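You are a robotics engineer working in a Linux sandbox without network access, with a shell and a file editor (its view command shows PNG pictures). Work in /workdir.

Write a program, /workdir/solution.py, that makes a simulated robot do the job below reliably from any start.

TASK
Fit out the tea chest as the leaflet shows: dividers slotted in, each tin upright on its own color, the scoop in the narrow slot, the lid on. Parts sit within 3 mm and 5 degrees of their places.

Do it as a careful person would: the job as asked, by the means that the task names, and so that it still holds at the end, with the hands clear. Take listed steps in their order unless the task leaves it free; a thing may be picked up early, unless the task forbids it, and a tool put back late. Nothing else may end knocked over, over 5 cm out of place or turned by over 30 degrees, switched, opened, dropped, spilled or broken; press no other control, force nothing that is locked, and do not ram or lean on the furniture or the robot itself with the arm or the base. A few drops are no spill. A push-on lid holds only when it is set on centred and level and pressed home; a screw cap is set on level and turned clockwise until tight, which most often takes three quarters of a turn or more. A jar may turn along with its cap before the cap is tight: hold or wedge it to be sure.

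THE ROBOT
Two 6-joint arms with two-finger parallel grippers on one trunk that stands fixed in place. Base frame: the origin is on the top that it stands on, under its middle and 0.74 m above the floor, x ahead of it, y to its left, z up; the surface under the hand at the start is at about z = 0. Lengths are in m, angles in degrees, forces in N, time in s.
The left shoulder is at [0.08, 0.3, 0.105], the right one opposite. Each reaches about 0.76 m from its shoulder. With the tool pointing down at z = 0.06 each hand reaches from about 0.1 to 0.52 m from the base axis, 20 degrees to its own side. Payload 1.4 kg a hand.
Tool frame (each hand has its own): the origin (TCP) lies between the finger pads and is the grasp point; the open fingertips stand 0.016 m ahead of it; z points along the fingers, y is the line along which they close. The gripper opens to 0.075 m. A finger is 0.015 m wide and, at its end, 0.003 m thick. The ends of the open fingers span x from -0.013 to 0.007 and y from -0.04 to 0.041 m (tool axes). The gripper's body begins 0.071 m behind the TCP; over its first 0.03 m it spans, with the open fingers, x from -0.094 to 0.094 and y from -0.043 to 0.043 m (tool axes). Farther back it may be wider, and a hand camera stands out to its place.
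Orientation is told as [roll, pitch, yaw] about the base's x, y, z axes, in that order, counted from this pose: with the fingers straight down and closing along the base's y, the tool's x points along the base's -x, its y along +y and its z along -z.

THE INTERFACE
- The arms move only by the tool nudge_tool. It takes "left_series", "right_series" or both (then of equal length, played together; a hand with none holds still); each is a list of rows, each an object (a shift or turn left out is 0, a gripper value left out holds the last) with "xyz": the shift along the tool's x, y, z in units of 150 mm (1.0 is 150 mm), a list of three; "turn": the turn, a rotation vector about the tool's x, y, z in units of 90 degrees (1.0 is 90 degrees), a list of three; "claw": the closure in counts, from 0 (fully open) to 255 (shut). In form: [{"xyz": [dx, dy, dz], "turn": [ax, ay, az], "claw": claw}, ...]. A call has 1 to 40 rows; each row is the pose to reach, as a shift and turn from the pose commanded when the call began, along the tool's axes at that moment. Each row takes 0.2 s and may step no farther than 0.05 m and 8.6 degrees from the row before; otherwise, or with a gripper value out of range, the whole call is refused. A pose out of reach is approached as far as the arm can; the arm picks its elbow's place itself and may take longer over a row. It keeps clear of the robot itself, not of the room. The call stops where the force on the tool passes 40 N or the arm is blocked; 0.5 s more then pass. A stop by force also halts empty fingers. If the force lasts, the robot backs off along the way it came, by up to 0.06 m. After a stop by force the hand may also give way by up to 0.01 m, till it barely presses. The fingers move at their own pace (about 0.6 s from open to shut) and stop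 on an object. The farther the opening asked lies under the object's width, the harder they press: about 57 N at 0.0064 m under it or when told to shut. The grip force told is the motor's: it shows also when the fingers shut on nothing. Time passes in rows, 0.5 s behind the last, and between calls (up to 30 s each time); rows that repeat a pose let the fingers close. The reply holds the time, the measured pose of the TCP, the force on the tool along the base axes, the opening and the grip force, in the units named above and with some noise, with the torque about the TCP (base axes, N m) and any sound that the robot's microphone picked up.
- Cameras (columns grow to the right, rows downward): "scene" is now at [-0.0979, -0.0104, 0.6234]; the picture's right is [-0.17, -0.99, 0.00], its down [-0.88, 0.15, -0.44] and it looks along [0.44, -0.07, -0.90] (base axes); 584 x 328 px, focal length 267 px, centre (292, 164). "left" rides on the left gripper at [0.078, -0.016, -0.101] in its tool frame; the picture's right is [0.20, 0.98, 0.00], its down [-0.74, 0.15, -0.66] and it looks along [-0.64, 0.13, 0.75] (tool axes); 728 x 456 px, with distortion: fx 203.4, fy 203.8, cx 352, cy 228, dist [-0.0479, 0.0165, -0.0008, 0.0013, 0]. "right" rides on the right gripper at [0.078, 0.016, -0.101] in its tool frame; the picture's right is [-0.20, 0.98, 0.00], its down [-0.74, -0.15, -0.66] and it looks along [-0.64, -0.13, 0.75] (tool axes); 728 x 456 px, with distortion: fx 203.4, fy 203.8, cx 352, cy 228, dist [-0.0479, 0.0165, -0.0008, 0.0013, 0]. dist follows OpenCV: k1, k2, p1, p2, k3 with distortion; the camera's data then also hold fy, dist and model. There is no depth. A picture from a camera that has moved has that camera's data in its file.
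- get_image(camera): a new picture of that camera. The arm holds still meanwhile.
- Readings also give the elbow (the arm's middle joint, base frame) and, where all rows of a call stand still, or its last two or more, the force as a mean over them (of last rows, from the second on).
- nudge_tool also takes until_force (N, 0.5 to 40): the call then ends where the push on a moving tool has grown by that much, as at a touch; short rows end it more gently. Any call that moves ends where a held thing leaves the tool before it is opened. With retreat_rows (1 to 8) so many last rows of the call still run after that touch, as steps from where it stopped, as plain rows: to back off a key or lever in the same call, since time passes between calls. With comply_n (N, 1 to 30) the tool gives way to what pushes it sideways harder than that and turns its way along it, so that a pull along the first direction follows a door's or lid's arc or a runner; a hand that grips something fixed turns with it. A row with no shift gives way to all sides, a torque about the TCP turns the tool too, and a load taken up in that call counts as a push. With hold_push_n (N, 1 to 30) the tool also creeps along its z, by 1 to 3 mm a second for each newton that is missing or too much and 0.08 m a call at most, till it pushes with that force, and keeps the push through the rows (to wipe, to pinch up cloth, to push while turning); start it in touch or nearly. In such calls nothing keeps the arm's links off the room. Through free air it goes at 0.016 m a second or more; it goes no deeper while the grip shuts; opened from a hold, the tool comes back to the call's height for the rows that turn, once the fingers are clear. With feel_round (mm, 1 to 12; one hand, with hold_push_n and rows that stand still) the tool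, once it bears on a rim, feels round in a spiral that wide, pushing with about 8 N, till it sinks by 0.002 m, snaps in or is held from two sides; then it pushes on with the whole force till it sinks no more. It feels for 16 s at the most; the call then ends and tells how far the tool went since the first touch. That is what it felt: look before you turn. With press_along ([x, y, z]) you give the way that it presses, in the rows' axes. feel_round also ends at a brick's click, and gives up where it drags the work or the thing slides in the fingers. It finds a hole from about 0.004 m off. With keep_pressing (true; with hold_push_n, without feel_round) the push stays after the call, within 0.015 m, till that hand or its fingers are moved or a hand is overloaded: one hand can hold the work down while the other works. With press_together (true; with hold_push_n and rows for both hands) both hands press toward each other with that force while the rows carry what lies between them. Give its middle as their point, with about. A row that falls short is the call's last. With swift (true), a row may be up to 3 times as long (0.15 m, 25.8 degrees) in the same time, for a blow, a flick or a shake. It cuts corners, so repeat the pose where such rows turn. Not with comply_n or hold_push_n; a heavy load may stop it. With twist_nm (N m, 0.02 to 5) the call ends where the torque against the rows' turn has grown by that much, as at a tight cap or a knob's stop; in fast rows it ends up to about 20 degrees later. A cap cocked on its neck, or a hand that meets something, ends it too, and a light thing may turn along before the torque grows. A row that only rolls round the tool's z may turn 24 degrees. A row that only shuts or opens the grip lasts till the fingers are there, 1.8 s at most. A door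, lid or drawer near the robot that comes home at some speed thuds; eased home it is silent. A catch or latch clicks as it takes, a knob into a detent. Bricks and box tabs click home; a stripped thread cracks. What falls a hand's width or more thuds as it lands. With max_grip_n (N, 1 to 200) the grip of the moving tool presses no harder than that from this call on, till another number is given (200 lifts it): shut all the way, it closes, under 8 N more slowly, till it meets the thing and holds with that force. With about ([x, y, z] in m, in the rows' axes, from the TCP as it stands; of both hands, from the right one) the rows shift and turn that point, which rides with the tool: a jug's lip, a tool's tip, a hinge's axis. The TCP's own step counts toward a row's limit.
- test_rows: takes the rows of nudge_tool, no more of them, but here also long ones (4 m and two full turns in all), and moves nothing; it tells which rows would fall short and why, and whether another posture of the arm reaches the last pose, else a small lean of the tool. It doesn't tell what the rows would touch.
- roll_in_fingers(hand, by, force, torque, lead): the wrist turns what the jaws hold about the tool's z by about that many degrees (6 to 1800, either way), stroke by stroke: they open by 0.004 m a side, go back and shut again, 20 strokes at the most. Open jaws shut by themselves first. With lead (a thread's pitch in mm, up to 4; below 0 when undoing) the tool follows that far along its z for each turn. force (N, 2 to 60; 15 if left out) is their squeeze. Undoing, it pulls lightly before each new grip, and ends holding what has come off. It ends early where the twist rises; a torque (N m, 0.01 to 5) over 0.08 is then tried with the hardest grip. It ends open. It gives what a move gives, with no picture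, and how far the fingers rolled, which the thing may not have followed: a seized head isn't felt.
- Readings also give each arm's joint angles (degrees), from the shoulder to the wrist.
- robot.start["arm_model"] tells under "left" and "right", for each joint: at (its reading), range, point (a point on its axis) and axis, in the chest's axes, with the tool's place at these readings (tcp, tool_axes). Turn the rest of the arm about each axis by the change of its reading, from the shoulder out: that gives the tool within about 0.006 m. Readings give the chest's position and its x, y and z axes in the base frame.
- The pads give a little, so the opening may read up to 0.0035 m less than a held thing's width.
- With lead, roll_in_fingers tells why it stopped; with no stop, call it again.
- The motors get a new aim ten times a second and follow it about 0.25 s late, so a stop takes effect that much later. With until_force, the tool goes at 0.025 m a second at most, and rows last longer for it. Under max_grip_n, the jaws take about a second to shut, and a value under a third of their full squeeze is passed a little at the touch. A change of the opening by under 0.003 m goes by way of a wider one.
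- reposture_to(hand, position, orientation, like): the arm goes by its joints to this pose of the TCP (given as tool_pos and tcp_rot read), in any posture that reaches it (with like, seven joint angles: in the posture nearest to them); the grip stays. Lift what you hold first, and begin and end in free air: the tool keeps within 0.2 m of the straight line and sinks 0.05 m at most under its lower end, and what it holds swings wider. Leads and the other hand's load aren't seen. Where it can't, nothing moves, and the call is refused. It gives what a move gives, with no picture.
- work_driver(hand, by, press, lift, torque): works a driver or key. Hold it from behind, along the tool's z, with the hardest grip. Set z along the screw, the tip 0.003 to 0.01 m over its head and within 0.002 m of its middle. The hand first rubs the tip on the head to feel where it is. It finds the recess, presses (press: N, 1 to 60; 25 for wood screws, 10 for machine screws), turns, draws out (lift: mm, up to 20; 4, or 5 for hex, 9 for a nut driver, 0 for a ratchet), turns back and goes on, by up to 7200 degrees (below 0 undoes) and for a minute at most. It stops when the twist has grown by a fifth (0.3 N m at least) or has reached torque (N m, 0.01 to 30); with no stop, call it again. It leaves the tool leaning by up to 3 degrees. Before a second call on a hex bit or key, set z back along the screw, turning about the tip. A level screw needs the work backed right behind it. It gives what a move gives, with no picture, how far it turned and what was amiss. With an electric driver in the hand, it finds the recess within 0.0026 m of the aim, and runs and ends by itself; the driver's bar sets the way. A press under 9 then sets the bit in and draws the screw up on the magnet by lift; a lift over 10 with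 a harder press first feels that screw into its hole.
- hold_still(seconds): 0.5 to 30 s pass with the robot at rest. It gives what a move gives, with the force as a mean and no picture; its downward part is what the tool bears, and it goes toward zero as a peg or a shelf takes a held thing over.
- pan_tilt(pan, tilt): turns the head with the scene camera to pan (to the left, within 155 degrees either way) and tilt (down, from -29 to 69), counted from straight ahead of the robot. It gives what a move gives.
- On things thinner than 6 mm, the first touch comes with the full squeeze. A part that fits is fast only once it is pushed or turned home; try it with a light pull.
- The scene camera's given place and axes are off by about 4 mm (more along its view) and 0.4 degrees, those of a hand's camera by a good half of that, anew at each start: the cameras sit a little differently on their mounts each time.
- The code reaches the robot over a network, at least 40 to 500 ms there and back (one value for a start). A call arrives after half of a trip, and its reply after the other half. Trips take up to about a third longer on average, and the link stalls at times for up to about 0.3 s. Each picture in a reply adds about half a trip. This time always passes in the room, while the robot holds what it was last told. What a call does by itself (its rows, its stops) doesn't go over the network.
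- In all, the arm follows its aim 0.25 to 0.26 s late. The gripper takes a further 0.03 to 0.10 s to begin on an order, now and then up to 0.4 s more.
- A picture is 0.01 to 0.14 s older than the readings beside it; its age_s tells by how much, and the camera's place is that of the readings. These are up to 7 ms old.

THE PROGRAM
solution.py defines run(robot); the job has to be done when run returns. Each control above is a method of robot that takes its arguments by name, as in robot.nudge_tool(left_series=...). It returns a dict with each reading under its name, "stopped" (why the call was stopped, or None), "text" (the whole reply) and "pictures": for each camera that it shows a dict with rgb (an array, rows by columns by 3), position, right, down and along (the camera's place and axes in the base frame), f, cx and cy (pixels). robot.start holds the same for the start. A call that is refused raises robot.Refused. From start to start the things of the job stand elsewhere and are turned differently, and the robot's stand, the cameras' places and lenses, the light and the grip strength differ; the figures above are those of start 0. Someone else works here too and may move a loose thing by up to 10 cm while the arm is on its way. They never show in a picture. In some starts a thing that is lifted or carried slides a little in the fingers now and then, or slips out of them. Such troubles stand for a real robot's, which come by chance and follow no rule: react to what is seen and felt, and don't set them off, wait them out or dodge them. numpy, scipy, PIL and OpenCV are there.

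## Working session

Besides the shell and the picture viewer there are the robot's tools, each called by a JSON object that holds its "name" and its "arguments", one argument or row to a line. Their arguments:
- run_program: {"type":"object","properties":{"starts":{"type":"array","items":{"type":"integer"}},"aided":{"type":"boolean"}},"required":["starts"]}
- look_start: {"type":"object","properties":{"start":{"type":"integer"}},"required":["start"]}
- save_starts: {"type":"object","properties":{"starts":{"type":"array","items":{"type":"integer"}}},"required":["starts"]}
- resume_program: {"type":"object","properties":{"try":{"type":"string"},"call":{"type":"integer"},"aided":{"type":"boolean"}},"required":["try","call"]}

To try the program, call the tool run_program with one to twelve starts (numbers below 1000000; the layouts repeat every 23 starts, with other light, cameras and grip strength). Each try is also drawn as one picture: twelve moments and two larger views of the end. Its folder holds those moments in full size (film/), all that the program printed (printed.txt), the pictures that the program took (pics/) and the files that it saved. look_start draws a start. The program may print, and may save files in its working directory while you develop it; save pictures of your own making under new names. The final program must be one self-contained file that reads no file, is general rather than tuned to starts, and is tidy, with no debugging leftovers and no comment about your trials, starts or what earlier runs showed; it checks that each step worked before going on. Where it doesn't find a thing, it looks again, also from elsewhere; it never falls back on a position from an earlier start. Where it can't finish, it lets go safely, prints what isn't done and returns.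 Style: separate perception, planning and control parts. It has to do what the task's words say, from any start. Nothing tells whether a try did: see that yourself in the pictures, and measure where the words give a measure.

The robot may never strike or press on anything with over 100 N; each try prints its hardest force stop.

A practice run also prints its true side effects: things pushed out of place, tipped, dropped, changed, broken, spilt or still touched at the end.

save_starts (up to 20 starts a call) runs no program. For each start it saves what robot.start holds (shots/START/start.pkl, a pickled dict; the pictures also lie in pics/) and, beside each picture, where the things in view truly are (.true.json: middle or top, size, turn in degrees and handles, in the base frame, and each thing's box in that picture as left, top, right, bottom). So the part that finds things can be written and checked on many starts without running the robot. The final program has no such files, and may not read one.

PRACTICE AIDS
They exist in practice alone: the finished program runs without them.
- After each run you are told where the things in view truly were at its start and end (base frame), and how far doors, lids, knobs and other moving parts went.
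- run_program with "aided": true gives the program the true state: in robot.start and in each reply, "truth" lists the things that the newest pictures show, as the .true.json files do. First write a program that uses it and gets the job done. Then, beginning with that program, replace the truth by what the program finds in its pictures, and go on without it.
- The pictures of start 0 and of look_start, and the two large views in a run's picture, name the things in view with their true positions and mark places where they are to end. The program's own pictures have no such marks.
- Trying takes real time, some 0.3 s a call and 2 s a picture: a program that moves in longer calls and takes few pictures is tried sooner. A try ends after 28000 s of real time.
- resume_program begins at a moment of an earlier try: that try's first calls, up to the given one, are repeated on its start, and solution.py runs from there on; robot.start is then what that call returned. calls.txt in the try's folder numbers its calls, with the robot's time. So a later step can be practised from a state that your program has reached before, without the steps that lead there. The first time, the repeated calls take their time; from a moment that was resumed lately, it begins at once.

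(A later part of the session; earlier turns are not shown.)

```bash
cd /workdir; cat src/1b_things.py src/2_perception.py
```

```text
# ======================================================================================
# The things of the job
# ======================================================================================


class Thing:
    """Something on the table.  What stands in it (parts with their seats) moves along with it.

    A search for its pattern tries the given yaws.  From one score on the thing is likely to be there,
    and from another, to which its edges add, it is sure to be.  A fit of its shape in a new place
    needs enough support, and is checked against its lookalike poses.  A slim thing doesn't tell its
    own distance and lean well.
    """

    yaws, likely, sure, errors = np.radians(range(0, 360, 4)), 0.85, 1.27, (0.0005, 0.3 * DEG)
    turns, lookalikes, enough, slim = (0,), [], 0.55, False
    name = shape = pattern = blocks = landmarks = None

    def __init__(self):
        self.pose = None
        self.contents = {}
        self.measured = None      # where a hand's camera last found it
        self.refuted = []      # places where it was sought in vain since then

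    @property
    def top(self):
        return (self.blocks[:, 2] + self.blocks[:, 5]).max()

    def move_to(self, frame):
        self.pose = frame
        for part, seat in self.contents.items():
            part.pose = None if frame is None else frame @ seat @ part.offset
            part.measured = part.measured if frame is None else part.pose

    def alike(self, frame):
        """Of the poses that look like the given one, the one turned most like the thing's."""
        return max((frame @ upright(yaw=yaw) for yaw in self.turns), key=lambda f: f[:3, 0] @ self.pose[:3, 0])

    def bodies(self, frame):
        """Points on each of the thing's blocks."""
        return [carry(frame, row[:3] + (np.vstack([circle(row[6], z, 12) for z in (-row[5], 0, row[5])]) if row[6]
                                        else hull_points(np.array([-row[3:6], row[3:6]]), 0.02)))
                for row in self.blocks]

    def outline(self, frame):
        return np.vstack(self.bodies(frame))


class Chest(Thing):
    name, errors = "chest", (0.0006, 0.25 * DEG, 0.0006, 0.15 * DEG)
    blocks = np.array([block(solid) for solid in chest_shape().solids])

    @property
    def tins(self):
        return [part for part in self.contents if isinstance(part, Tin)]

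    @property
    def shape(self):
        return sum((part.shape.moved(seat) for part, seat in self.contents.items() if isinstance(part, Divider)),
                   chest_shape([tin.colour for tin in self.tins]))

    @property
    def landmarks(self):
        """The tops of its tins, which can be picked out from much farther off than its own edges."""
        tops = [loop(carry(self.contents[tin] @ tin.offset, circle(TIN_TOP, TIN_HEIGHT)), TINTS[tin.colour])
                for tin in self.tins]
        return Shape(tops) if len(tops) > 1 else None

    @property
    def walls(self):
        """The boxes that hide what goes into it."""
        return np.vstack([self.shape.solids] + [tin.shape.moved(tin.seat).solids for tin in self.tins])

    @property
    def pattern(self):
        return chest_pattern([tin.colour for tin in self.tins])

    @property
    def sure(self):
        return 1.2 - 0.03 * len(self.tins)


class Rest(Thing):
    name, yaws, errors = "divider rest", np.radians(range(0, 360, 2)), (0.001, 0.5 * DEG)
    sure, enough = 1.2, 0.45
    landmarks = Shape(lumps=[(corners(box(-0.055, 0.055, -0.05, 0.05, 0.0005, REST_TOP - 0.0005)), -PALE)])
    blocks = np.array([block(box(-0.055, 0.055, -0.05, 0.05, 0, REST_TOP))]
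                      + [block(box(s * 0.032, s * 0.05, -0.045, 0.045, 0, 0.02)) for s in (-1, 1)])

    @property
    def shape(self):
        return sum((part.shape.moved(seat) for part, seat in self.contents.items()), rest_shape())

    @property
    def lookalikes(self):
        """It looks much the same when turned about the middle of what stands in it."""
        rows = [seat[1, 3] for seat in self.contents.values()]
        return [upright(0, min(rows) + max(rows), 0, np.pi)] if rows else []

    @property
    def pattern(self):
        return rest_pattern([(part.half_length, seat[1, 3]) for part, seat in self.contents.items()])


class Leaflet(Thing):
    name, yaws, pattern = "leaflet", np.radians(range(-12, 13, 3)), leaflet_pattern()
    blocks = np.array([block(box(0.5 * z, 0.19, -0.21, 0.21, z, z + 0.03)) for z in np.arange(0, 0.26, 0.03)])


class Part(Thing):
    """A thing that goes into the chest, where it sinks by its depth into its seat.

    It looks the same after each of its turns.  The fingers come to it with the given opening and
    find it that wide.  Play is how well it must be lined up to go in.
    Give is how far it may slide in the fingers (shifts and turns in the tool's axes), and trust
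    the weight of each new look at it there.  Leeway is how far it may lie from its seat (in its
    own axes), and tolerance how far it is left lying, which grows so that it isn't set anew for ever.
    """

    turns, depth, rise, relay_cost = (0, np.pi), RIM - FLOOR, 0.045, 2.5
    jitter, trust, tolerance = 0.8, 0.0, 0.002
    give = np.array([0.004, 0.00005, 0.004, 0.05 * DEG, 5 * DEG, 0.05 * DEG])
    leeway = np.array([0.002, 0.002, 0.0002, 0.2 * DEG, 0.2 * DEG, 2 * DEG])
    seat = width = opening = play = None
    grips = grip_costs = ()
    offset = upright()      # from its seat in the chest or the rest, as measured last
    tries = 0      # how often it has been set into the chest; for the lid, since the chest was measured
    fallen = None      # stands in for it while it lies on its side

    def is_home(self):
        distance, angle = gap_between(self.offset, upright())
        return distance < self.tolerance + 0.0002 * self.tries and angle < 3 * DEG

    def add_grips(self, x, z, yaws, tilts):
        """Tool poses with their costs.  The middle of the fingers' last 16 mm is at (x, 0, z);
        the hand's camera is toward the yaw, and the hand leans that way by the tilt."""
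        self.grips = np.array([*self.grips, *(
            upright(x, 0, z, yaw * DEG) @ pose(turn(tilt * DEG * Y) @ np.diag([1.0, -1, -1]))
            @ pose(position=-0.008 * Z) for yaw in yaws for tilt in tilts)])
        self.grip_costs += tuple((tilt / (24 if tilt > 0 else 16)) ** 2 for _ in yaws for tilt in tilts)


class Divider(Part):
    width, opening, play = 2 * DIVIDER_HALF, 0.028, 0.002
    jitter, tolerance, relay_cost, enough = 0.3, 0.0025, 12, 0.4
    errors, lookalikes = (0.003, 5 * DEG), [upright(y=y) for y in (-0.0035, 0.0035)]
    leeway = np.array([0.002, 0.001, 0.0001, DEG, 0.05 * DEG, DEG])

    def __init__(self, name, half_length, grip_x, seat, **notches):
        super().__init__()
        self.name, self.half_length, self.seat = name, half_length, seat
        self.shape, self.pattern = divider_shape(half_length, **notches), divider_pattern([(half_length, 0)], 0)
        self.blocks = np.array([block(box(-half_length, half_length, -DIVIDER_HALF, DIVIDER_HALF,
                                          0, DIVIDER_HEIGHT))])
        self.add_grips(grip_x, DIVIDER_HEIGHT - 0.016, [0], range(-24, 37, 6))


class Tin(Part):
    width, opening, play, trust = 2 * TIN_RADIUS, 0.068, 0.0013, 0.5
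    turns, yaws, errors = tuple(np.radians(range(0, 360, 15))), np.radians(range(0, 180, 15)), (0.001, DEG)
    blocks = np.array([post(TIN_RADIUS, 0, TIN_HEIGHT)])
    upper_part = np.vstack([circle(TIN_RADIUS, z, 16) for z in (0.035, TIN_HEIGHT)])

    def __init__(self, colour):
        super().__init__()
        self.name, self.colour, self.seat = colour + " tin", colour, upright(*cell_centre(colour), FLOOR)
        self.shape, self.pattern = tin_shape(colour), tin_pattern(colour)
        self.sure = {"black": 1.27, "yellow": 1.2}.get(colour, 1.1)
        self.add_grips(0, TIN_HEIGHT - 0.009, [0], range(-12, 49, 6))


class FallenTin(Part):
    """It is taken at a slant, so that the hand can stand it up."""

    width, opening, turns, errors, enough = Tin.width, 0.061, (0,), (0.002, 5 * DEG), 0.6
    yaws, lookalikes = np.radians(range(0, 360, 15)), [upright(sum(TIN_BAND) - TIN_HEIGHT, yaw=np.pi)]
    blocks = np.array([block(box(-TIN_HEIGHT / 2, TIN_HEIGHT / 2, -TIN_RADIUS, TIN_RADIUS, 0, 2 * TIN_RADIUS))])

    def __init__(self, tin):
        super().__init__()
        self.name, self.tin, self.pose = "fallen " + tin.name, tin, tin.pose
        self.shape, self.pattern = fallen_tin_shape(tin.colour), fallen_tin_pattern(tin.colour)
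        self.add_grips(0.019, TIN_RADIUS + 0.001, [0, 180], [-39, -36, -33, 39, 42, 45])
        for x in (-0.018, 0, 0.018):
            self.add_grips(x, TIN_RADIUS + 0.003, [0, 180], [-15, 0, 15, 30])


class Scoop(Part):
    name, shape, pattern, likely = "scoop", scoop_shape(), scoop_pattern(), 0.91
    width, opening, play, slim = 2 * HANDLE_HALF, 0.036, 0.002, True
    turns, seat, errors, rise = (0,), upright(0, SLOT_Y, FLOOR), (0.002, 3 * DEG), 0.072
    blocks = np.array([block(box(-0.075, BOWL, -HANDLE_HALF, HANDLE_HALF, 0, HANDLE_TOP)),
                       block(box(BOWL, 0.075, -0.015, 0.015, 0, 0.018))])

    def __init__(self):
        super().__init__()
        self.add_grips(0, 0.0155, [0, 180], range(-12, 31, 6))


class Lid(Part):
    name, shape, pattern, likely, sure = "lid", lid_shape(), lid_pattern(), 0.95, 1.4
    width, opening = 2 * KNOB_RADIUS, 0.05
    yaws, seat, depth = np.radians(range(0, 180, 4)), upright(0, 0, LEDGE), FLOOR + TIN_HEIGHT - LEDGE
    lookalikes, relay_cost = [upright(yaw=np.pi / 2)], 6
    give = np.array([0.003, 0.001, 0.003, 2 * DEG, 3 * DEG, 3 * DEG])
    blocks = np.array([block(box(-0.095, 0.095, -0.0885, 0.0885, 0, LID_TOP)), post(KNOB_RADIUS, LID_TOP, KNOB_TOP)])

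    def __init__(self):
        super().__init__()
        self.add_grips(0, KNOB_TOP - 0.009, range(0, 180, 30), range(-8, 33, 8))

    def is_home(self):
        """A lid whose sides all lie below the top of the lip is held in place by it."""
        x, y, z = self.offset[:3, 3]
        return z + 0.09 * lean_of(self.offset) < 0.0035 and np.hypot(x, y) < 0.007


class Workplace:
    """All things, as far as their places are known."""

    def __init__(self):
        self.chest, self.rest, self.leaflets = Chest(), Rest(), []
        self.dividers = [Divider("long divider", 0.086, 0, upright(0, CELLS_Y, FLOOR),
                                 top_notches=(-PITCH / 2, PITCH / 2))]
        self.dividers += [Divider(f"{order} short divider", 0.0575, -0.02,
                                  upright(s * PITCH / 2, CELLS_Y, FLOOR, np.pi / 2), bottom_notches=(0,))
                          for order, s in (("first", -1), ("second", 1))]
        self.rest.contents = {part: upright(0, (1 - i) * REST_PITCH, REST_TOP)
                              for i, part in enumerate(self.dividers)}
        self.tins = [Tin(colour) for colour in CELLS]
        self.scoop, self.lid = Scoop(), Lid()
        self.parts = self.dividers + self.tins + [self.scoop, self.lid]
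        self.left_end = 0.0      # the y up to which the job's own things have been found

    @property
    def things(self):
        return [self.chest, self.rest, *self.leaflets, *(part.fallen or part for part in self.parts)]

    def others(self, skip=None):
        """The things whose places are known."""
        return [thing for thing in self.things if thing is not skip and thing.pose is not None]

    def obstacles(self, skip=None):
        """Things count where they are known to be, or else where they were measured last."""
        places = [(thing.measured if thing.pose is None else thing.pose, thing.blocks)
                  for thing in self.things if thing is not skip]
        return [(frame, blocks) for frame, blocks in places if frame is not None]

    def holder(self, part):
        """The chest or the rest that a part stands in, else the part itself."""
        return next((thing for thing in (self.chest, self.rest) if part in thing.contents), part)

# ======================================================================================
# Perception
# ======================================================================================

Fit = namedtuple("Fit", "pose support points")


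class View:
    """A picture with its camera.  Its colours are counted relative to the table's."""

    TABLE = grid(np.arange(0.0, 0.52, 0.008), np.arange(-0.6, 0.6, 0.008), [0.0])

    def __init__(self, picture):
        axes = np.array([picture["right"], picture["down"], picture["along"]], float).T
        self.pose = pose(nearest_rotation(axes), picture["position"])
        self.focal = np.array([picture["f"], picture.get("fy", picture["f"])], float)
        self.centre = np.array([picture["cx"], picture["cy"]], float)
        self.distortion = picture.get("dist", [0.0] * 5)
        self.rgb = cv2.GaussianBlur(np.asarray(picture["rgb"], np.float32), (0, 0), 0.6)
        self.size = np.array(self.rgb.shape[1::-1])
        self.blocked = np.zeros(self.rgb.shape[:2], np.uint8)
        self._maps = {}

    def rays(self, points):
        """Undistorted picture coordinates of points, and their depths."""
        local = carry(inverse(self.pose), points)
        return local[..., :2] / np.maximum(local[..., 2:], 1e-3), local[..., 2]

    def pixels(self, points):
        flat = np.clip(self.rays(points)[0], -4, 4)
        x, y = flat[..., 0], flat[..., 1]
        k1, k2, p1, p2, k3 = self.distortion
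        r2 = x * x + y * y
        gain = 1 + r2 * (k1 + r2 * (k2 + r2 * k3))
        bent = np.stack([x * gain + 2 * p1 * x * y + p2 * (r2 + 2 * x * x),
                         y * gain + p1 * (r2 + 2 * y * y) + 2 * p2 * x * y], -1)
        return bent * self.focal + self.centre

    def shows(self, points, blocked=None):
        """Which points lie in the picture and aren't behind something that was marked."""
        pixels = np.rint(self.pixels(points)).astype(int)
        inside = ((pixels >= 3) & (pixels < self.size - 3)).all(-1) & (self.rays(points)[1] > 0.02)
        pixels = np.clip(pixels, 0, self.size - 1)
        blocked = self.blocked if blocked is None else blocked
        return inside & (blocked[pixels[..., 1], pixels[..., 0]] == 0)

    def apart(self, shape, a, b):
        """By how many pixels a shape's edges differ between two poses, on average."""
        points = np.vstack([shape.edges, lump_outlines(self, shape, a)])[:, :3]
        points = points[self.shows(carry(a, points))]
        gaps = np.linalg.norm(self.pixels(carry(a, points)) - self.pixels(carry(b, points)), axis=1)
        return gaps.mean() if len(gaps) else 0.0

    def covered(self, bodies, margin=2):
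        """The blocked pixels, together with those near the outlines of convex bodies."""
        blocked = self.blocked.copy()
        for points in bodies:
            points = points[self.rays(points)[1] > 0.005]
            if len(points) < 3:
                continue
            hull = points[cv2.convexHull(self.rays(points)[0].astype(np.float32), returnPoints=False)[:, 0]]
            shares = np.linspace(0, 1, 6, endpoint=False)[:, None]
            rim = hull[:, None] + shares * (np.roll(hull, -1, 0) - hull)[:, None]
            outline = np.clip(self.pixels(rim.reshape(-1, 3)), -4000, 4000).round().astype(np.int32)
            cv2.fillPoly(blocked, [outline], 1)
            cv2.polylines(blocked, [outline], True, 1, 2 * margin + 1)
        return blocked

    def block_hand(self, tool, opening, margin=4):
        pieces = finger_pieces(opening) + [corners(HAND_BODY), corners(HAND_MOTOR)]
        self.blocked = self.covered([carry(tool, piece) for piece in pieces], margin)

    @cached_property
    def relative(self):
        spots = np.rint(self.pixels(self.TABLE[self.shows(self.TABLE)])).astype(int)
        colours = self.rgb[spots[:, 1], spots[:, 0]] if len(spots) > 50 else self.rgb.reshape(-1, 3)
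        return (self.rgb + 8) / (np.median(colours, 0).astype(np.float32) + 8)

    def likeness(self, name):
        """A picture of how much each pixel looks like a colour or a material."""
        if not self._maps:
            logs = np.log(self.relative)
            a, b, light = logs[..., 0] - logs[..., 1], logs[..., 2] - logs[..., 1], logs.mean(2)
            neutral = ramp(a, 0.06, -0.01) * ramp(a, -0.32, -0.22) * ramp(b, -0.02, 0.06) * ramp(b, 0.42, 0.3)
            self._maps = {
                "red": ramp(a, 0.25, 0.5) * ramp(b, 0.45, 0.3),
                "green": ramp(a, -0.2, -0.4) * ramp(b, 0.12, -0.02),
                "blue": ramp(b - a, 0.45, 0.75) * ramp(a, 0.0, -0.15) * ramp(b, 0.1, 0.25),
                "yellow": ramp(b, -0.3, -0.55) * ramp(a, 0.25, 0.15) * ramp(a, -0.25, -0.15),
                "purple": ramp(b, 0.28, 0.5) * ramp(a, -0.02, 0.1),
                "black": neutral * ramp(light, -0.2, -0.45),
                "bright": ramp(light, -0.6, 0.4),
                "white": neutral * ramp(light, -0.2, 0.1),
                "warm": ramp(a - b, -0.15, 0.45) * ramp(a, 0.45, 0.3) * ramp(a, -0.3, -0.15),
                "walnut": ramp(a, 0.03, 0.12) * ramp(light, -0.15, -0.4) * ramp(a, 0.55, 0.4),
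                "maple": ramp(light, -0.1, 0.25) * ramp(b, 0.05, -0.03) * ramp(b, -0.35, -0.25)
                * ramp(a, 0.14, 0.08) * ramp(a, -0.14, -0.08),
                "table": ramp(np.hypot(a, b), 0.16, 0.08) * ramp(light, -0.6, -0.35),
            }
        return self._maps[name]


def hidden_by(solids, points, eye, slack=0.0004):
    """Which points are hidden from the eye by boxes."""
    if not len(solids) or not len(points):
        return np.zeros(len(points), bool)
    way = eye - points
    way = np.where(np.abs(way) < 1e-9, 1e-9, way)[:, None]
    a = (solids[:, 0] + slack - points[:, None]) / way
    b = (solids[:, 1] - slack - points[:, None]) / way
    enter, leave = np.minimum(a, b).max(2), np.maximum(a, b).min(2)
    return ((leave > np.maximum(enter, 0)) & (enter < 1)).any(1)


def lump_outlines(view, shape, frame, spacing=0.003):
    """Edge samples along the outer outline of a shape's lumps, in the shape's frame."""
    hulls = []
    for points, _ in shape.lumps:
        flat = view.rays(carry(frame, points))[0].astype(np.float32)
        order = cv2.convexHull(flat, returnPoints=False)[:, 0]
        hulls.append((points[order], flat[order]))
    found = [np.zeros((0, 13))]
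    for i, (points, tint) in enumerate(shape.lumps):
        if tint is None:
            continue
        rim = np.vstack([hulls[i][0], hulls[i][0][:1]])
        lengths = np.linalg.norm(np.diff(rim, axis=0), axis=1)
        ends = np.cumsum(lengths)
        marks = np.arange(spacing / 2, ends[-1], spacing)
        piece = np.searchsorted(ends, marks)
        along = (rim[piece + 1] - rim[piece]) / lengths[piece, None]
        places = rim[piece + 1] - (ends[piece] - marks)[:, None] * along
        keep = np.ones(len(places), bool)
        flat = view.rays(carry(frame, places))[0]
        for other, (_, outline) in enumerate(hulls):
            if other != i:
                keep &= [cv2.pointPolygonTest(outline, (float(x), float(y)), True) < -0.008 for x, y in flat]
        found.append(np.hstack([places, along, points.mean(0) - places,
                                np.tile(np.r_[tint, 0], (len(places), 1))])[keep])
    return np.vstack(found)


def match_edges(view, edges, frame, radius):
    """Looks across each edge sample for the edge in the picture.  Gives the pixel found, the
    edge's normal there, and its contrast as it would be in full light."""
    places = carry(frame, edges[:, :3])
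    here = view.pixels(places)
    tangent = view.pixels(places + 1e-4 * edges[:, 3:6] @ frame[:3, :3].T) - here
    length = np.linalg.norm(tangent, axis=1, keepdims=True)
    tangent /= length + 1e-12
    normal = tangent[:, ::-1] * [-1, 1]
    side = view.pixels(places + 1e-4 * edges[:, 6:9] @ frame[:3, :3].T) - here
    normal *= np.where((side * normal).sum(1) < 0, -1, 1)[:, None]

    steps = np.arange(-radius - 1, radius + 1.01, 0.5)
    colours = 0
    for offset in (-1, 0, 1):
        spots = ((here + offset * tangent)[:, None] + steps[:, None] * normal[:, None]).astype(np.float32)
        colours = colours + cv2.remap(view.relative, spots, None, cv2.INTER_CUBIC) / 3
    profile = np.einsum("nsc,nc->ns", colours, edges[:, 9:12])
    tinted = np.where(edges[:, 9:12].max(1, keepdims=True) > 0, np.maximum(profile, 0), profile)
    change = edges[:, 12:] * np.sqrt(np.square(colours[:, 2:] - colours[:, :-2]).mean(2))
    slope, steps = np.maximum(tinted[:, 2:] - tinted[:, :-2], change), steps[1:-1]
    peak = (slope[:, 1:-1] >= slope[:, :-2]) & (slope[:, 1:-1] > slope[:, 2:])
    merit = np.sqrt(slope[:, 1:-1]) * np.exp(-0.5 * (steps[1:-1] / radius) ** 2)
    best, rows = np.argmax(merit * peak, 1) + 1, np.arange(len(edges))
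    contrast = slope[rows, best] * peak[rows, best - 1]

    # The tint tells which edge it is; the whole of its rise tells where that edge lies.
    slope = np.maximum(profile[:, 2:] - profile[:, :-2], change)
    for _ in range(3):
        best = np.clip(best + np.argmax([slope[rows, best + i] for i in (-1, 0, 1)], 0) - 1, 1, len(steps) - 2)
    a, b, c = slope[rows, best - 1], slope[rows, best], slope[rows, best + 1]
    offsets = steps[best] + 0.25 * np.clip((a - c) / np.minimum(a - 2 * b + c, -1e-9), -1, 1)
    light = 0.2 + 0.8 * ramp(colours[rows, best + 1].mean(1), 0, 1)
    return here + offsets[:, None] * normal, normal, contrast / light


def fit_shape(view, shape, guess, spread, radii=(6, 4, 2.5, 1.5, 1.5), pivot=None, start=None,
              blocked=None, walls=None):
    """Moves a shape till its edges lie on those in the picture.

    spread holds how far it may be from the guess (three shifts, three turns, in the axes of the
    pivot); start is the first such offset to try; walls, a pose with boxes, may hide edges.
    The support of the result is the share of the visible edges that were found in place, with
    those that run along each of the shape's axes counting alike.
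    """
    pivot = guess if pivot is None else pivot
    stiffness = np.diag(1 / np.square(spread))
    offset = np.zeros(6) if start is None else np.array(start, float)
    link, eye = inverse(pivot) @ guess, view.pose[:3, 3]

    def placed():
        return pivot @ pose(turn(offset[3:]), offset[:3]) @ link

    for radius in radii:
        frame = placed()
        edges = shape.edges[~hidden_by(shape.solids, shape.edges[:, :3], carry(inverse(frame), eye))]
        edges = np.vstack([edges, lump_outlines(view, shape, frame)])
        places = carry(frame, edges[:, :3])
        seen = view.shows(places, blocked)
        if walls is not None:
            back = inverse(walls[0])
            seen &= ~hidden_by(walls[1], carry(back, places), carry(back, eye))
        if seen.sum() < 12:
            return Fit(guess, 0.0, 0)
        edges, places = edges[seen], places[seen]
        found, normal, contrast = match_edges(view, edges, frame, radius)
        trust = ramp(contrast, 0.015, 0.1)
        here = view.pixels(places)
        pull = np.stack([((view.pixels(places + 1e-5 * axis) - here) * normal).sum(1) / 1e-5
                         for axis in pivot[:3, :3].T], 1)
        arms = carry(inverse(pivot), places) - offset[:3]
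        jacobian = np.hstack([pull, np.cross(arms, pull)])
        misfit = ((here - found) * normal).sum(1)
        for scale in (0.8, 0.5, 0.35, 0.35):
            weight = trust / (1 + (misfit / (scale * radius)) ** 2) ** 2 / (0.3 * radius) ** 2
            change = -np.linalg.solve(jacobian.T @ (jacobian * weight[:, None]) + stiffness,
                                      jacobian.T @ (weight * misfit) + stiffness @ offset)
            offset += change
            misfit += jacobian @ change
    agreeing = (np.abs(misfit) < 0.7) & (contrast > 0.03)
    runs = np.abs(edges[:, 3:6]).argmax(1)
    return Fit(placed(), np.average(agreeing, weights=np.minimum(1, 30 / np.bincount(runs)[runs])), agreeing.sum())


def scan(view, pattern, area, step, yaws, count=3, blocked=None, taken=()):
    """Slides a pattern over an area of the table (least and greatest x and y).  A pattern lists
    likenesses, each with a weight and the spots where it's expected.  Gives the best scores
    with their poses, away from the places that are taken by obstacles."""
    pad = int(max(np.hypot(*points.T[:2]).max() for _, _, points in pattern) / step) + 2
    xs, ys = (np.arange(low - pad * step, high + (pad + 0.5) * step, step) for low, high in area)
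    sights, layers = {}, []
    for name, weight, points in pattern:
        levels = np.round(points[:, 2] / 0.002) * 0.002
        for z in np.unique(levels):
            if z not in sights:
                plane = grid(xs, ys, [z]).reshape(len(xs), len(ys), 3)
                sights[z] = view.pixels(plane).astype(np.float32), view.shows(plane, blocked)
            layer = np.where(sights[z][1], cv2.remap(view.likeness(name), sights[z][0], None, cv2.INTER_LINEAR),
                             np.float32(0.3))
            layers.append((layer * np.float32(weight / len(points)), points[levels == z]))
    rows, columns = len(xs) - 2 * pad, len(ys) - 2 * pad
    scores = np.zeros((len(yaws), rows, columns), np.float32)
    for score, yaw in zip(scores, yaws):
        for layer, points in layers:
            for i, j in np.rint(carry(upright(yaw=yaw), points)[:, :2] / step).astype(int) + pad:
                score += layer[i:i + rows, j:j + columns]
    room = distance_to(taken, grid(xs[pad:-pad], ys[pad:-pad], [0.004])).reshape(rows, columns)
    scores[:, room < 0.012] = -np.inf
    peaks, near = [], int(0.012 / step) + 1
    for _ in range(count):
        k, i, j = np.unravel_index(scores.argmax(), scores.shape)
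        peaks.append((float(scores[k, i, j]), upright(xs[i + pad], ys[j + pad], 0, yaws[k])))
        alike = np.cos(np.asarray(yaws) - yaws[k]) > np.cos(25 * DEG)
        scores[alike, max(i - near, 0):i + near, max(j - near, 0):j + near] = -np.inf
    return peaks
```

```bash
cd /workdir; cat src/2b_eyes.py
```

```text
TABLE_AREA = ((0.0, 0.72), (-0.78, 0.75))

# Ways in which a part may have moved in the fingers: along the tool's x and z, and in pitch.
SWINGS = [(0, 0, pitch) for pitch in (0, 3, -3, 7, -7, 12, -12, 18, -18, 25, -25, 33, -33, 42, -42)]
SLIDES = [(0, 0, 0), (0, 0.005, 0), (0, 0, 7), (0, 0, -7), (0.005, 0, 0), (-0.005, 0, 0), (0, -0.004, 0),
          (0, 0.005, 7), (0, 0.005, -7), (0, 0.01, 0), (0, 0, 14), (0, 0, -14)]
# How far a thing may be from its supposed pose if it stands on the table.
STANDING = [0.004, 0.004, 0.0001, 0.05 * DEG, 0.05 * DEG, 2 * DEG]
UPRIGHT = [0.006, 0.006, 0.0015, 0.4 * DEG, 0.4 * DEG, 2 * DEG]
FREELY = [0.006, 0.006, 0.006, 2 * DEG, 2 * DEG, 2 * DEG]
ROUGHLY = [0.004, 0.004, 0.0005, 0.2 * DEG, 0.2 * DEG, 4 * DEG]
# The reaches within which a thing is sought, one after another.
NEARBY, WIDELY = (0, 0.01), (0, 0.04, 0.13)
# Shifts that help a fit off edges which only look like the right ones.
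STEPS = np.vstack([np.zeros(3), 0.007 * np.eye(3), -0.007 * np.eye(3), 0.014 * X, -0.014 * X])


def around(frame, reach):
    return [(middle - reach, middle + reach) for middle in frame[:2, 3]]


def merit(fit):
    return fit.points * fit.support ** 2


def stood_up(frame, height):
    """The upright pose on the table that keeps a thing's point at that height in place."""
    return upright(*carry(frame, height * Z)[:2], 0, yaw_of(frame))


class Calibration:
    """A Kalman filter for the errors of an arm's joint readings (an offset each, and a sag that
    grows with the way from the home posture), and for the chest's x, y and yaw as that arm finds
    them.  It learns from things that stand level on the table, and from seeing the same chest out
    of different postures.  The readings give the tool's true place in the home posture, so the
    arm's foot is shifted to make up for the offsets there."""

    HOME = np.radians([0, 24.8, 73, 81.7, 0, 0])
    SAG, SAG_DOUBT = np.array([0, 0.018, 0.009, 0.009, 0, 0]), np.array([0, 0.016, 0.011, 0.02, 0, 0])
    DRIFT = np.diag(np.r_[np.radians([0.01, 0.04, 0.04, 0.1, 0.1, 0.04]), np.zeros(6), 0.0002, 0.0002, 0.05 * DEG] ** 2)

    def __init__(self, side):
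        self.nominal, self.linkage = Linkage(side), Linkage(side)
        self.state = np.r_[np.zeros(6), self.SAG, np.zeros(3)]
        self.doubt = np.diag(np.r_[np.radians([0.7, 1, 1, 2, 2, 3.5]), self.SAG_DOUBT, 1, 1, 1] ** 2)

    def joints(self, reading, state=None):
        state = self.state if state is None else state
        return reading + state[:6] + state[6:12] * (reading - self.HOME)

    def reading(self, joints):
        return self.HOME + (joints - self.HOME - self.state[:6]) / (1 + self.state[6:12])

    def shift(self, state):
        return (self.nominal.tool(self.HOME) - self.nominal.tool(self.HOME + state[:6]))[:3, 3]

    def expect_chest(self, frame, reach):
        self.state[12:] = *frame[:2, 3], yaw_of(frame)
        self.doubt[12:], self.doubt[:, 12:] = 0, 0
        self.doubt[12:, 12:] = np.diag(np.square([reach, reach, reach / 0.4]))

    def learn(self, reading, in_tool, errors):
        """Takes in a thing's pose in the tool frame.  The errors are those of its height and lean,
        and for the chest also those of its place and yaw."""
        def misfit(state):
            seen = shifted(self.nominal.tool(self.joints(reading, state)), self.shift(state)) @ in_tool
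            yaw = yaw_of(upright(yaw=-state[14]) @ seen)
            return np.r_[seen[2, 3], seen[:2, 2], carry(seen, RIM * Z)[:2] - state[12:14], yaw][:len(noise)]

        noise = np.diag(np.repeat(errors, [1, 2, 2, 1][:len(errors)]) ** 2)
        self.doubt += self.DRIFT
        for _ in range(2):
            now = misfit(self.state)
            slopes = np.array([misfit(self.state + 1e-4 * unit) - now for unit in np.eye(len(self.state))]).T / 1e-4
            spread = slopes @ self.doubt @ slopes.T + noise
            if now[3:] @ np.linalg.solve(spread[3:, 3:], now[3:]) < 18:
                gain = self.doubt @ slopes.T @ np.linalg.inv(spread)
                self.state = self.state - gain @ now
                self.doubt -= gain @ slopes @ self.doubt
                self.linkage.base = self.nominal.base + self.shift(self.state)
                self.linkage.limits = self.joints(self.nominal.limits)
                break
            self.expect_chest(self.linkage.tool(self.joints(reading)) @ in_tool, 0.1)


class Eyes:
    """Takes pictures, finds the things in them and keeps the workplace up to date."""

    def __init__(self, robot, arms, workplace):
        self.robot, self.arms, self.workplace = robot, arms, workplace
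        self.mounts = {side: self.find_mount(arm) for side, arm in arms.items()}
        self.overview = None

    def picture(self, camera):
        return View(self.robot.get_image(camera=camera)["pictures"][camera])

    def find_mount(self, arm):
        """Measures where the camera sits on the hand, by the open fingers in its picture."""
        view = View(self.robot.start["pictures"][arm.name])
        view.relative = np.log(view.relative)      # the fingers are dark
        fit = fit_shape(view, finger_shape(arm.side), arm.tool, [0.002] * 3 + [0.25 * DEG] * 3,
                        (8, 5, 3, 2, 1.5), view.pose)
        return inverse(fit.pose if fit.support > 0.5 else arm.tool) @ view.pose

    def block_robot(self, view, skip=None):
        bodies = [np.vstack([circle(0.042, z, 12) for z in (0, 0.03)]),
                  np.vstack([circle(0.018, z, 12) for z in (0, 0.42)])]
        for arm in self.arms.values():
            if arm is not skip:
                bodies += arm.linkage.bodies(arm.joints, arm.width)
            if arm.part is not None:
                bodies += arm.part.bodies(arm.tool @ arm.held)
        view.blocked = view.covered(bodies, 1)

    def scene_view(self, pan):
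        self.robot.pan_tilt(pan=pan, tilt=57)
        view = self.picture("scene")
        self.block_robot(view)
        return view

    def hand_view(self, arm):
        view = self.picture(arm.name)
        view.pose = arm.tool @ self.mounts[arm.side]
        view.block_hand(arm.tool, arm.width)
        if arm.part is not None:
            arm.part.pose = arm.tool @ arm.held
        return view

    def is_held(self, thing):
        return any(thing is arm.part for arm in self.arms.values())

    # ---- finding things roughly

    def sightings(self, view, thing, area=TABLE_AREA, step=0.003, count=1, blocked=None):
        """The best scores of a thing's pattern, with their poses, where no other thing stands."""
        taken = [(other.pose, other.blocks) for other in self.workplace.others(thing)
                 if other not in thing.contents and not self.is_held(other)]
        return scan(view, thing.pattern, area, step, thing.yaws, count, blocked, taken)

    def best_sighting(self, view, thing):
        """Searches the whole table.  The edges of the thing's shape add to the score of its pattern.
        Places near its last one count for more, and those that were tried in vain for less."""
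        def weighed(shape, score, frame):
            if score > 0.4:
                score += 0.6 * fit_shape(view, shape, frame, ROUGHLY, (3, 2, 1.5)).support
            if thing.measured is not None and gap_between(frame, thing.measured)[0] < 0.13:
                score += 0.15
            tries = sum(gap_between(frame, place)[0] < 0.03 for place in thing.refuted)
            return score - 0.2 * min(tries, 2), frame

        forms = [thing, FallenTin(thing)] if isinstance(thing, Tin) and thing.refuted else [thing]
        return max((weighed(form.shape, *sighting) for form in forms
                    for sighting in self.sightings(view, form, count=4 + 4 * len(thing.refuted))),
                   key=lambda sighting: sighting[0])

    def find_leaflets(self, view):
        avoid = []
        for _ in range(3):
            leaflet = Leaflet()
            score, leaflet.pose = scan(view, leaflet.pattern, ((0.3, 0.65), (-1.0, 1.1)), 0.005, leaflet.yaws,
                                       1, taken=avoid)[0]
            if score > 0.35:
                self.workplace.leaflets.append(leaflet)
                avoid.append((leaflet.pose, np.array([block(box(-0.4, 0.4, -0.42, 0.42, 0, 0.1))])))

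    def keep_overview(self, view):
        """Keeps a scene picture, with the known things marked, to tell where the table is bare."""
        view.blocked = view.covered([thing.outline(thing.pose) for thing in self.workplace.others()], 4)
        self.overview = view

    def is_bare(self, points):
        view = self.overview
        spots = np.rint(view.pixels(points[view.shows(points)])).astype(int)
        return (view.likeness("table")[spots[:, 1], spots[:, 0]] < 0.4).sum() < 0.2 * len(points)

    def check_neighbours(self, view, thing):
        """Looks whether the loose things near a thing still stand where they did."""
        for other in self.workplace.others(thing):
            near = np.linalg.norm(other.pose[:2, 3] - thing.pose[:2, 3]) < 0.25
            if near and not self.is_held(other) and self.workplace.holder(other) is other \
                    and not isinstance(other, Leaflet):
                score, frame = self.sightings(view, other, around(other.pose, 0.12))[0]
                if score > other.likely and gap_between(frame, other.pose)[0] > 0.007:
                    other.move_to(other.alike(frame))

    # ---- measuring them

    def hiding(self, view, thing):
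        """The pixels in which a thing may be hidden by others, apart from what stands in it."""
        eye, holder, bodies = view.pose[:3, 3], self.workplace.holder(thing), []
        for other in self.workplace.others(thing):
            nearer = np.linalg.norm(other.pose[:2, 3] - eye[:2]) < np.linalg.norm(thing.pose[:2, 3] - eye[:2])
            if other is holder or other in holder.contents:
                if isinstance(other, Tin) and thing is not holder and (nearer or not isinstance(thing, Tin)):
                    bodies.append(carry(other.pose, Tin.upper_part))
            elif self.is_held(other) or nearer:
                bodies += other.bodies(other.pose)
        return view.covered(bodies, 3)

    def in_sight(self, arm, tool, thing):
        """How much of a thing's landmarks the camera would see past the hand and its load."""
        view = View(self.robot.start["pictures"][arm.name])
        view.pose = tool @ self.mounts[arm.side]
        view.block_hand(tool, arm.width)
        view.blocked = view.covered(arm.part.bodies(tool @ arm.held), 3)
        return view.shows(carry(thing.pose, thing.landmarks.edges[:, :3])).mean()

    def by_landmarks(self, view, thing, guess):
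        return fit_shape(view, thing.landmarks, guess, FREELY, (16, 10, 6, 4, 2.5, 1.5),
                         blocked=self.hiding(view, thing))

    def measure(self, view, thing, reach):
        """The best fit of a thing's shape, within a reach of the place where it is thought to be."""
        blocked, shape = self.hiding(view, thing), thing.shape
        tins = [carry(seat, Tin.upper_part) for part, seat in thing.contents.items() if isinstance(part, Tin)]

        def best_fit(guesses):
            return max((fit_shape(view, shape, guess, UPRIGHT if isinstance(thing, Divider) else FREELY,
                                  blocked=blocked | view.covered([carry(guess, tin) for tin in tins], 3))
                        for guess in guesses), key=merit)

        if not reach:
            return best_fit([thing.pose])
        sightings = self.sightings(view, thing, around(thing.pose, reach), 0.002, 5, blocked)
        guesses = [thing.pose] + [frame for score, frame in sightings if score > 0.5 * thing.likely]
        if thing.landmarks:
            guesses += [self.by_landmarks(view, thing, guess).pose for guess in guesses]
        fit = best_fit(guesses + [thing.pose @ upright(*step) for step in STEPS[1:]])
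        for others in ([upright(), *thing.lookalikes], [upright()]):
            fit = best_fit([fit.pose @ other @ upright(*step) for step in STEPS for other in others])
        return fit._replace(pose=thing.alike(fit.pose))

    def measure_nearby(self, view, thing):
        return max((self.measure(view, thing, reach) for reach in NEARBY), key=merit)

    def survey(self, arm, view):
        """Notes the chest's pose with respect to the hand.  A lid on it tells that pose instead."""
        chest, lid = self.workplace.chest, self.workplace.lid
        if lid in chest.contents:
            fit = self.measure_nearby(view, lid)
            if fit.support < 0.35:
                raise Lost(lid)
            seen = fit.pose @ inverse(chest.contents[lid] @ lid.offset)
        else:
            seen, lid.tries = self.locate(arm, view, chest), 0
        arm.survey = arm.reading, inverse(arm.tool) @ seen

    def locate(self, arm, view, thing, reaches=WIDELY):
        """Measures a thing that stands on the table, and with it the arm's errors.  Gives the
        thing's pose as seen, which is exact with respect to the hand."""
        fit = Fit(thing.pose, 0, 0)
        for reach in reaches:
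            fit = max(fit, self.measure(view, thing, reach), key=merit)
            distance, angle = gap_between(fit.pose, thing.pose)
            if fit.support > (0.6 if distance < 0.003 else 0.7):
                break
        enough = 0.38 if distance < 0.005 and angle < 10 * DEG else thing.enough
        if fit.support < enough or fit.points < 20 or lean_of(fit.pose) > 9 * DEG:
            raise Lost(thing)
        in_tool = inverse(arm.tool) @ fit.pose
        arm.calibration.learn(arm.reading, in_tool, thing.errors)
        view.pose = arm.tool @ self.mounts[arm.side]
        if arm.part is not None:
            arm.part.pose = arm.tool @ arm.held
        seen = arm.tool @ in_tool
        thing.move_to(stood_up(seen, thing.top))
        thing.measured, thing.refuted = thing.pose, []
        if thing.slim:
            thing.pose = seen = fit_shape(view, thing.shape, thing.pose, STANDING,
                                          blocked=self.hiding(view, thing)).pose
            e = inverse(seen) @ arm.tool @ in_tool  #DBG
            print("      free vs standing", (e[:3, 3] * 1000).round(1), np.degrees(turn_of(e)).round(1))  #DBG
        return seen

    def has_fallen(self, arm, view, tin):
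        """Looks whether a tin lies on its side, and if so notes where."""
        tin.fallen = FallenTin(tin)
        try:
            self.locate(arm, view, tin.fallen, WIDELY[1:])
        except Lost:
            tin.fallen = None
        return tin.fallen is not None

    def locate_within(self, view, part, holder, seen):
        """Measures a part that stands in the chest or the rest, which was seen at a pose."""
        guess = seen @ inverse(holder.pose) @ part.pose
        fit = fit_shape(view, part.shape, guess, part.leeway, (4, 2.5, 1.5, 1.5), blocked=self.hiding(view, part),
                        walls=(seen, holder.shape.solids))
        view.items.append((part.shape, inverse(view.pose) @ fit.pose))  #DBG
        e = inverse(seen @ holder.contents[part]) @ fit.pose  #DBG
        print(f"    [{view.name}] {part.name} within sup {fit.support:.2f} n {fit.points}", (e[:3, 3] * 1000).round(2), np.degrees(turn_of(e)).round(1))  #DBG
        return fit

    def check_tins(self, view, seen):
        """Measures the tins that show well in the chest, as the fingers may have pushed them aside."""
        chest = self.workplace.chest
        for tin in chest.tins:
            fit = self.locate_within(view, tin, chest, seen)
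            if fit.support > 0.6 and fit.points > 30:
                tin.offset = inverse(seen @ chest.contents[tin]) @ fit.pose
        chest.move_to(chest.pose)

    def locate_part(self, arm, view, part, reaches=WIDELY):
        """Measures a part wherever it stands.  Gives its pose and that of its holder, as seen."""
        holder = self.workplace.holder(part)
        if holder is part:
            return (self.locate(arm, view, part, reaches),) * 2
        if isinstance(part, Lid):
            frame = holder.pose if arm.survey is None else arm.surveyed_chest
            fit = self.measure_nearby(view, part)
        else:
            frame = self.locate(arm, view, holder, reaches)
            fit = self.locate_within(view, part, holder, frame)
        if fit.support < 0.35:
            raise Lost(part)
        part.offset, part.refuted = inverse(frame @ holder.contents[part]) @ fit.pose, []
        holder.move_to(holder.pose)
        return fit.pose, frame

    def locate_held(self, arm, view):
        """Looks whether the part has swung between the pads or slid along them, and if so
        measures it anew.  It takes clearer signs to believe in a slide."""
        part, chest = arm.part, self.workplace.chest
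        before, pads = arm.tool @ arm.held, arm.tool @ pose(position=0.006 * Z)
        walls = None if chest.pose is None else (chest.pose, chest.walls)

        def best_fit(give, starts):
            return max((fit_shape(view, part.shape, before, give, (4, 2.5, 1.5, 1.5), pads,
                                  np.array([x, 0, z, 0, pitch * DEG, 0]), walls=walls)
                        for x, z, pitch in starts), key=merit)

        fit = fit_shape(view, part.shape, before, 0.05 * part.give, (1.5,), pads, walls=walls)
        tries = 1 if fit.support > 0.7 else 12 if fit.support > 0.35 else None
        options = [(best_fit(part.give * [0.08, 1, 0.08, 1, 1, 1], SWINGS[:tries]), 1),
                   (best_fit(part.give, SLIDES[:tries]), 1.6)]
        print(f"    [{view.name}] held {fit.support:.2f} n {fit.points}", *[f"| {o.support:.2f} n {o.points} {((inverse(pads) @ o.pose @ inverse(before) @ pads)[:3, 3] * 1000).round(1)} {np.degrees(turn_of(inverse(pads) @ o.pose @ inverse(before) @ pads)).round(1)}" for o, _ in options])  #DBG
        for option, doubt in options:
            if option.points > fit.points + 9 * doubt and option.support > fit.support + 0.1 * doubt \
                    and view.apart(part.shape, fit.pose, option.pose) > part.jitter * doubt:
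                fit, arm.held = option, inverse(arm.tool) @ option.pose
                print("     MOVED", doubt)  #DBG
        free = options[-1][0]
        if free.support > max(0.45, fit.support - 0.05):
            arm.held = blend(arm.held, inverse(arm.tool) @ free.pose, part.trust)
        part.pose = arm.tool @ arm.held
        return fit.support > 0.25
```

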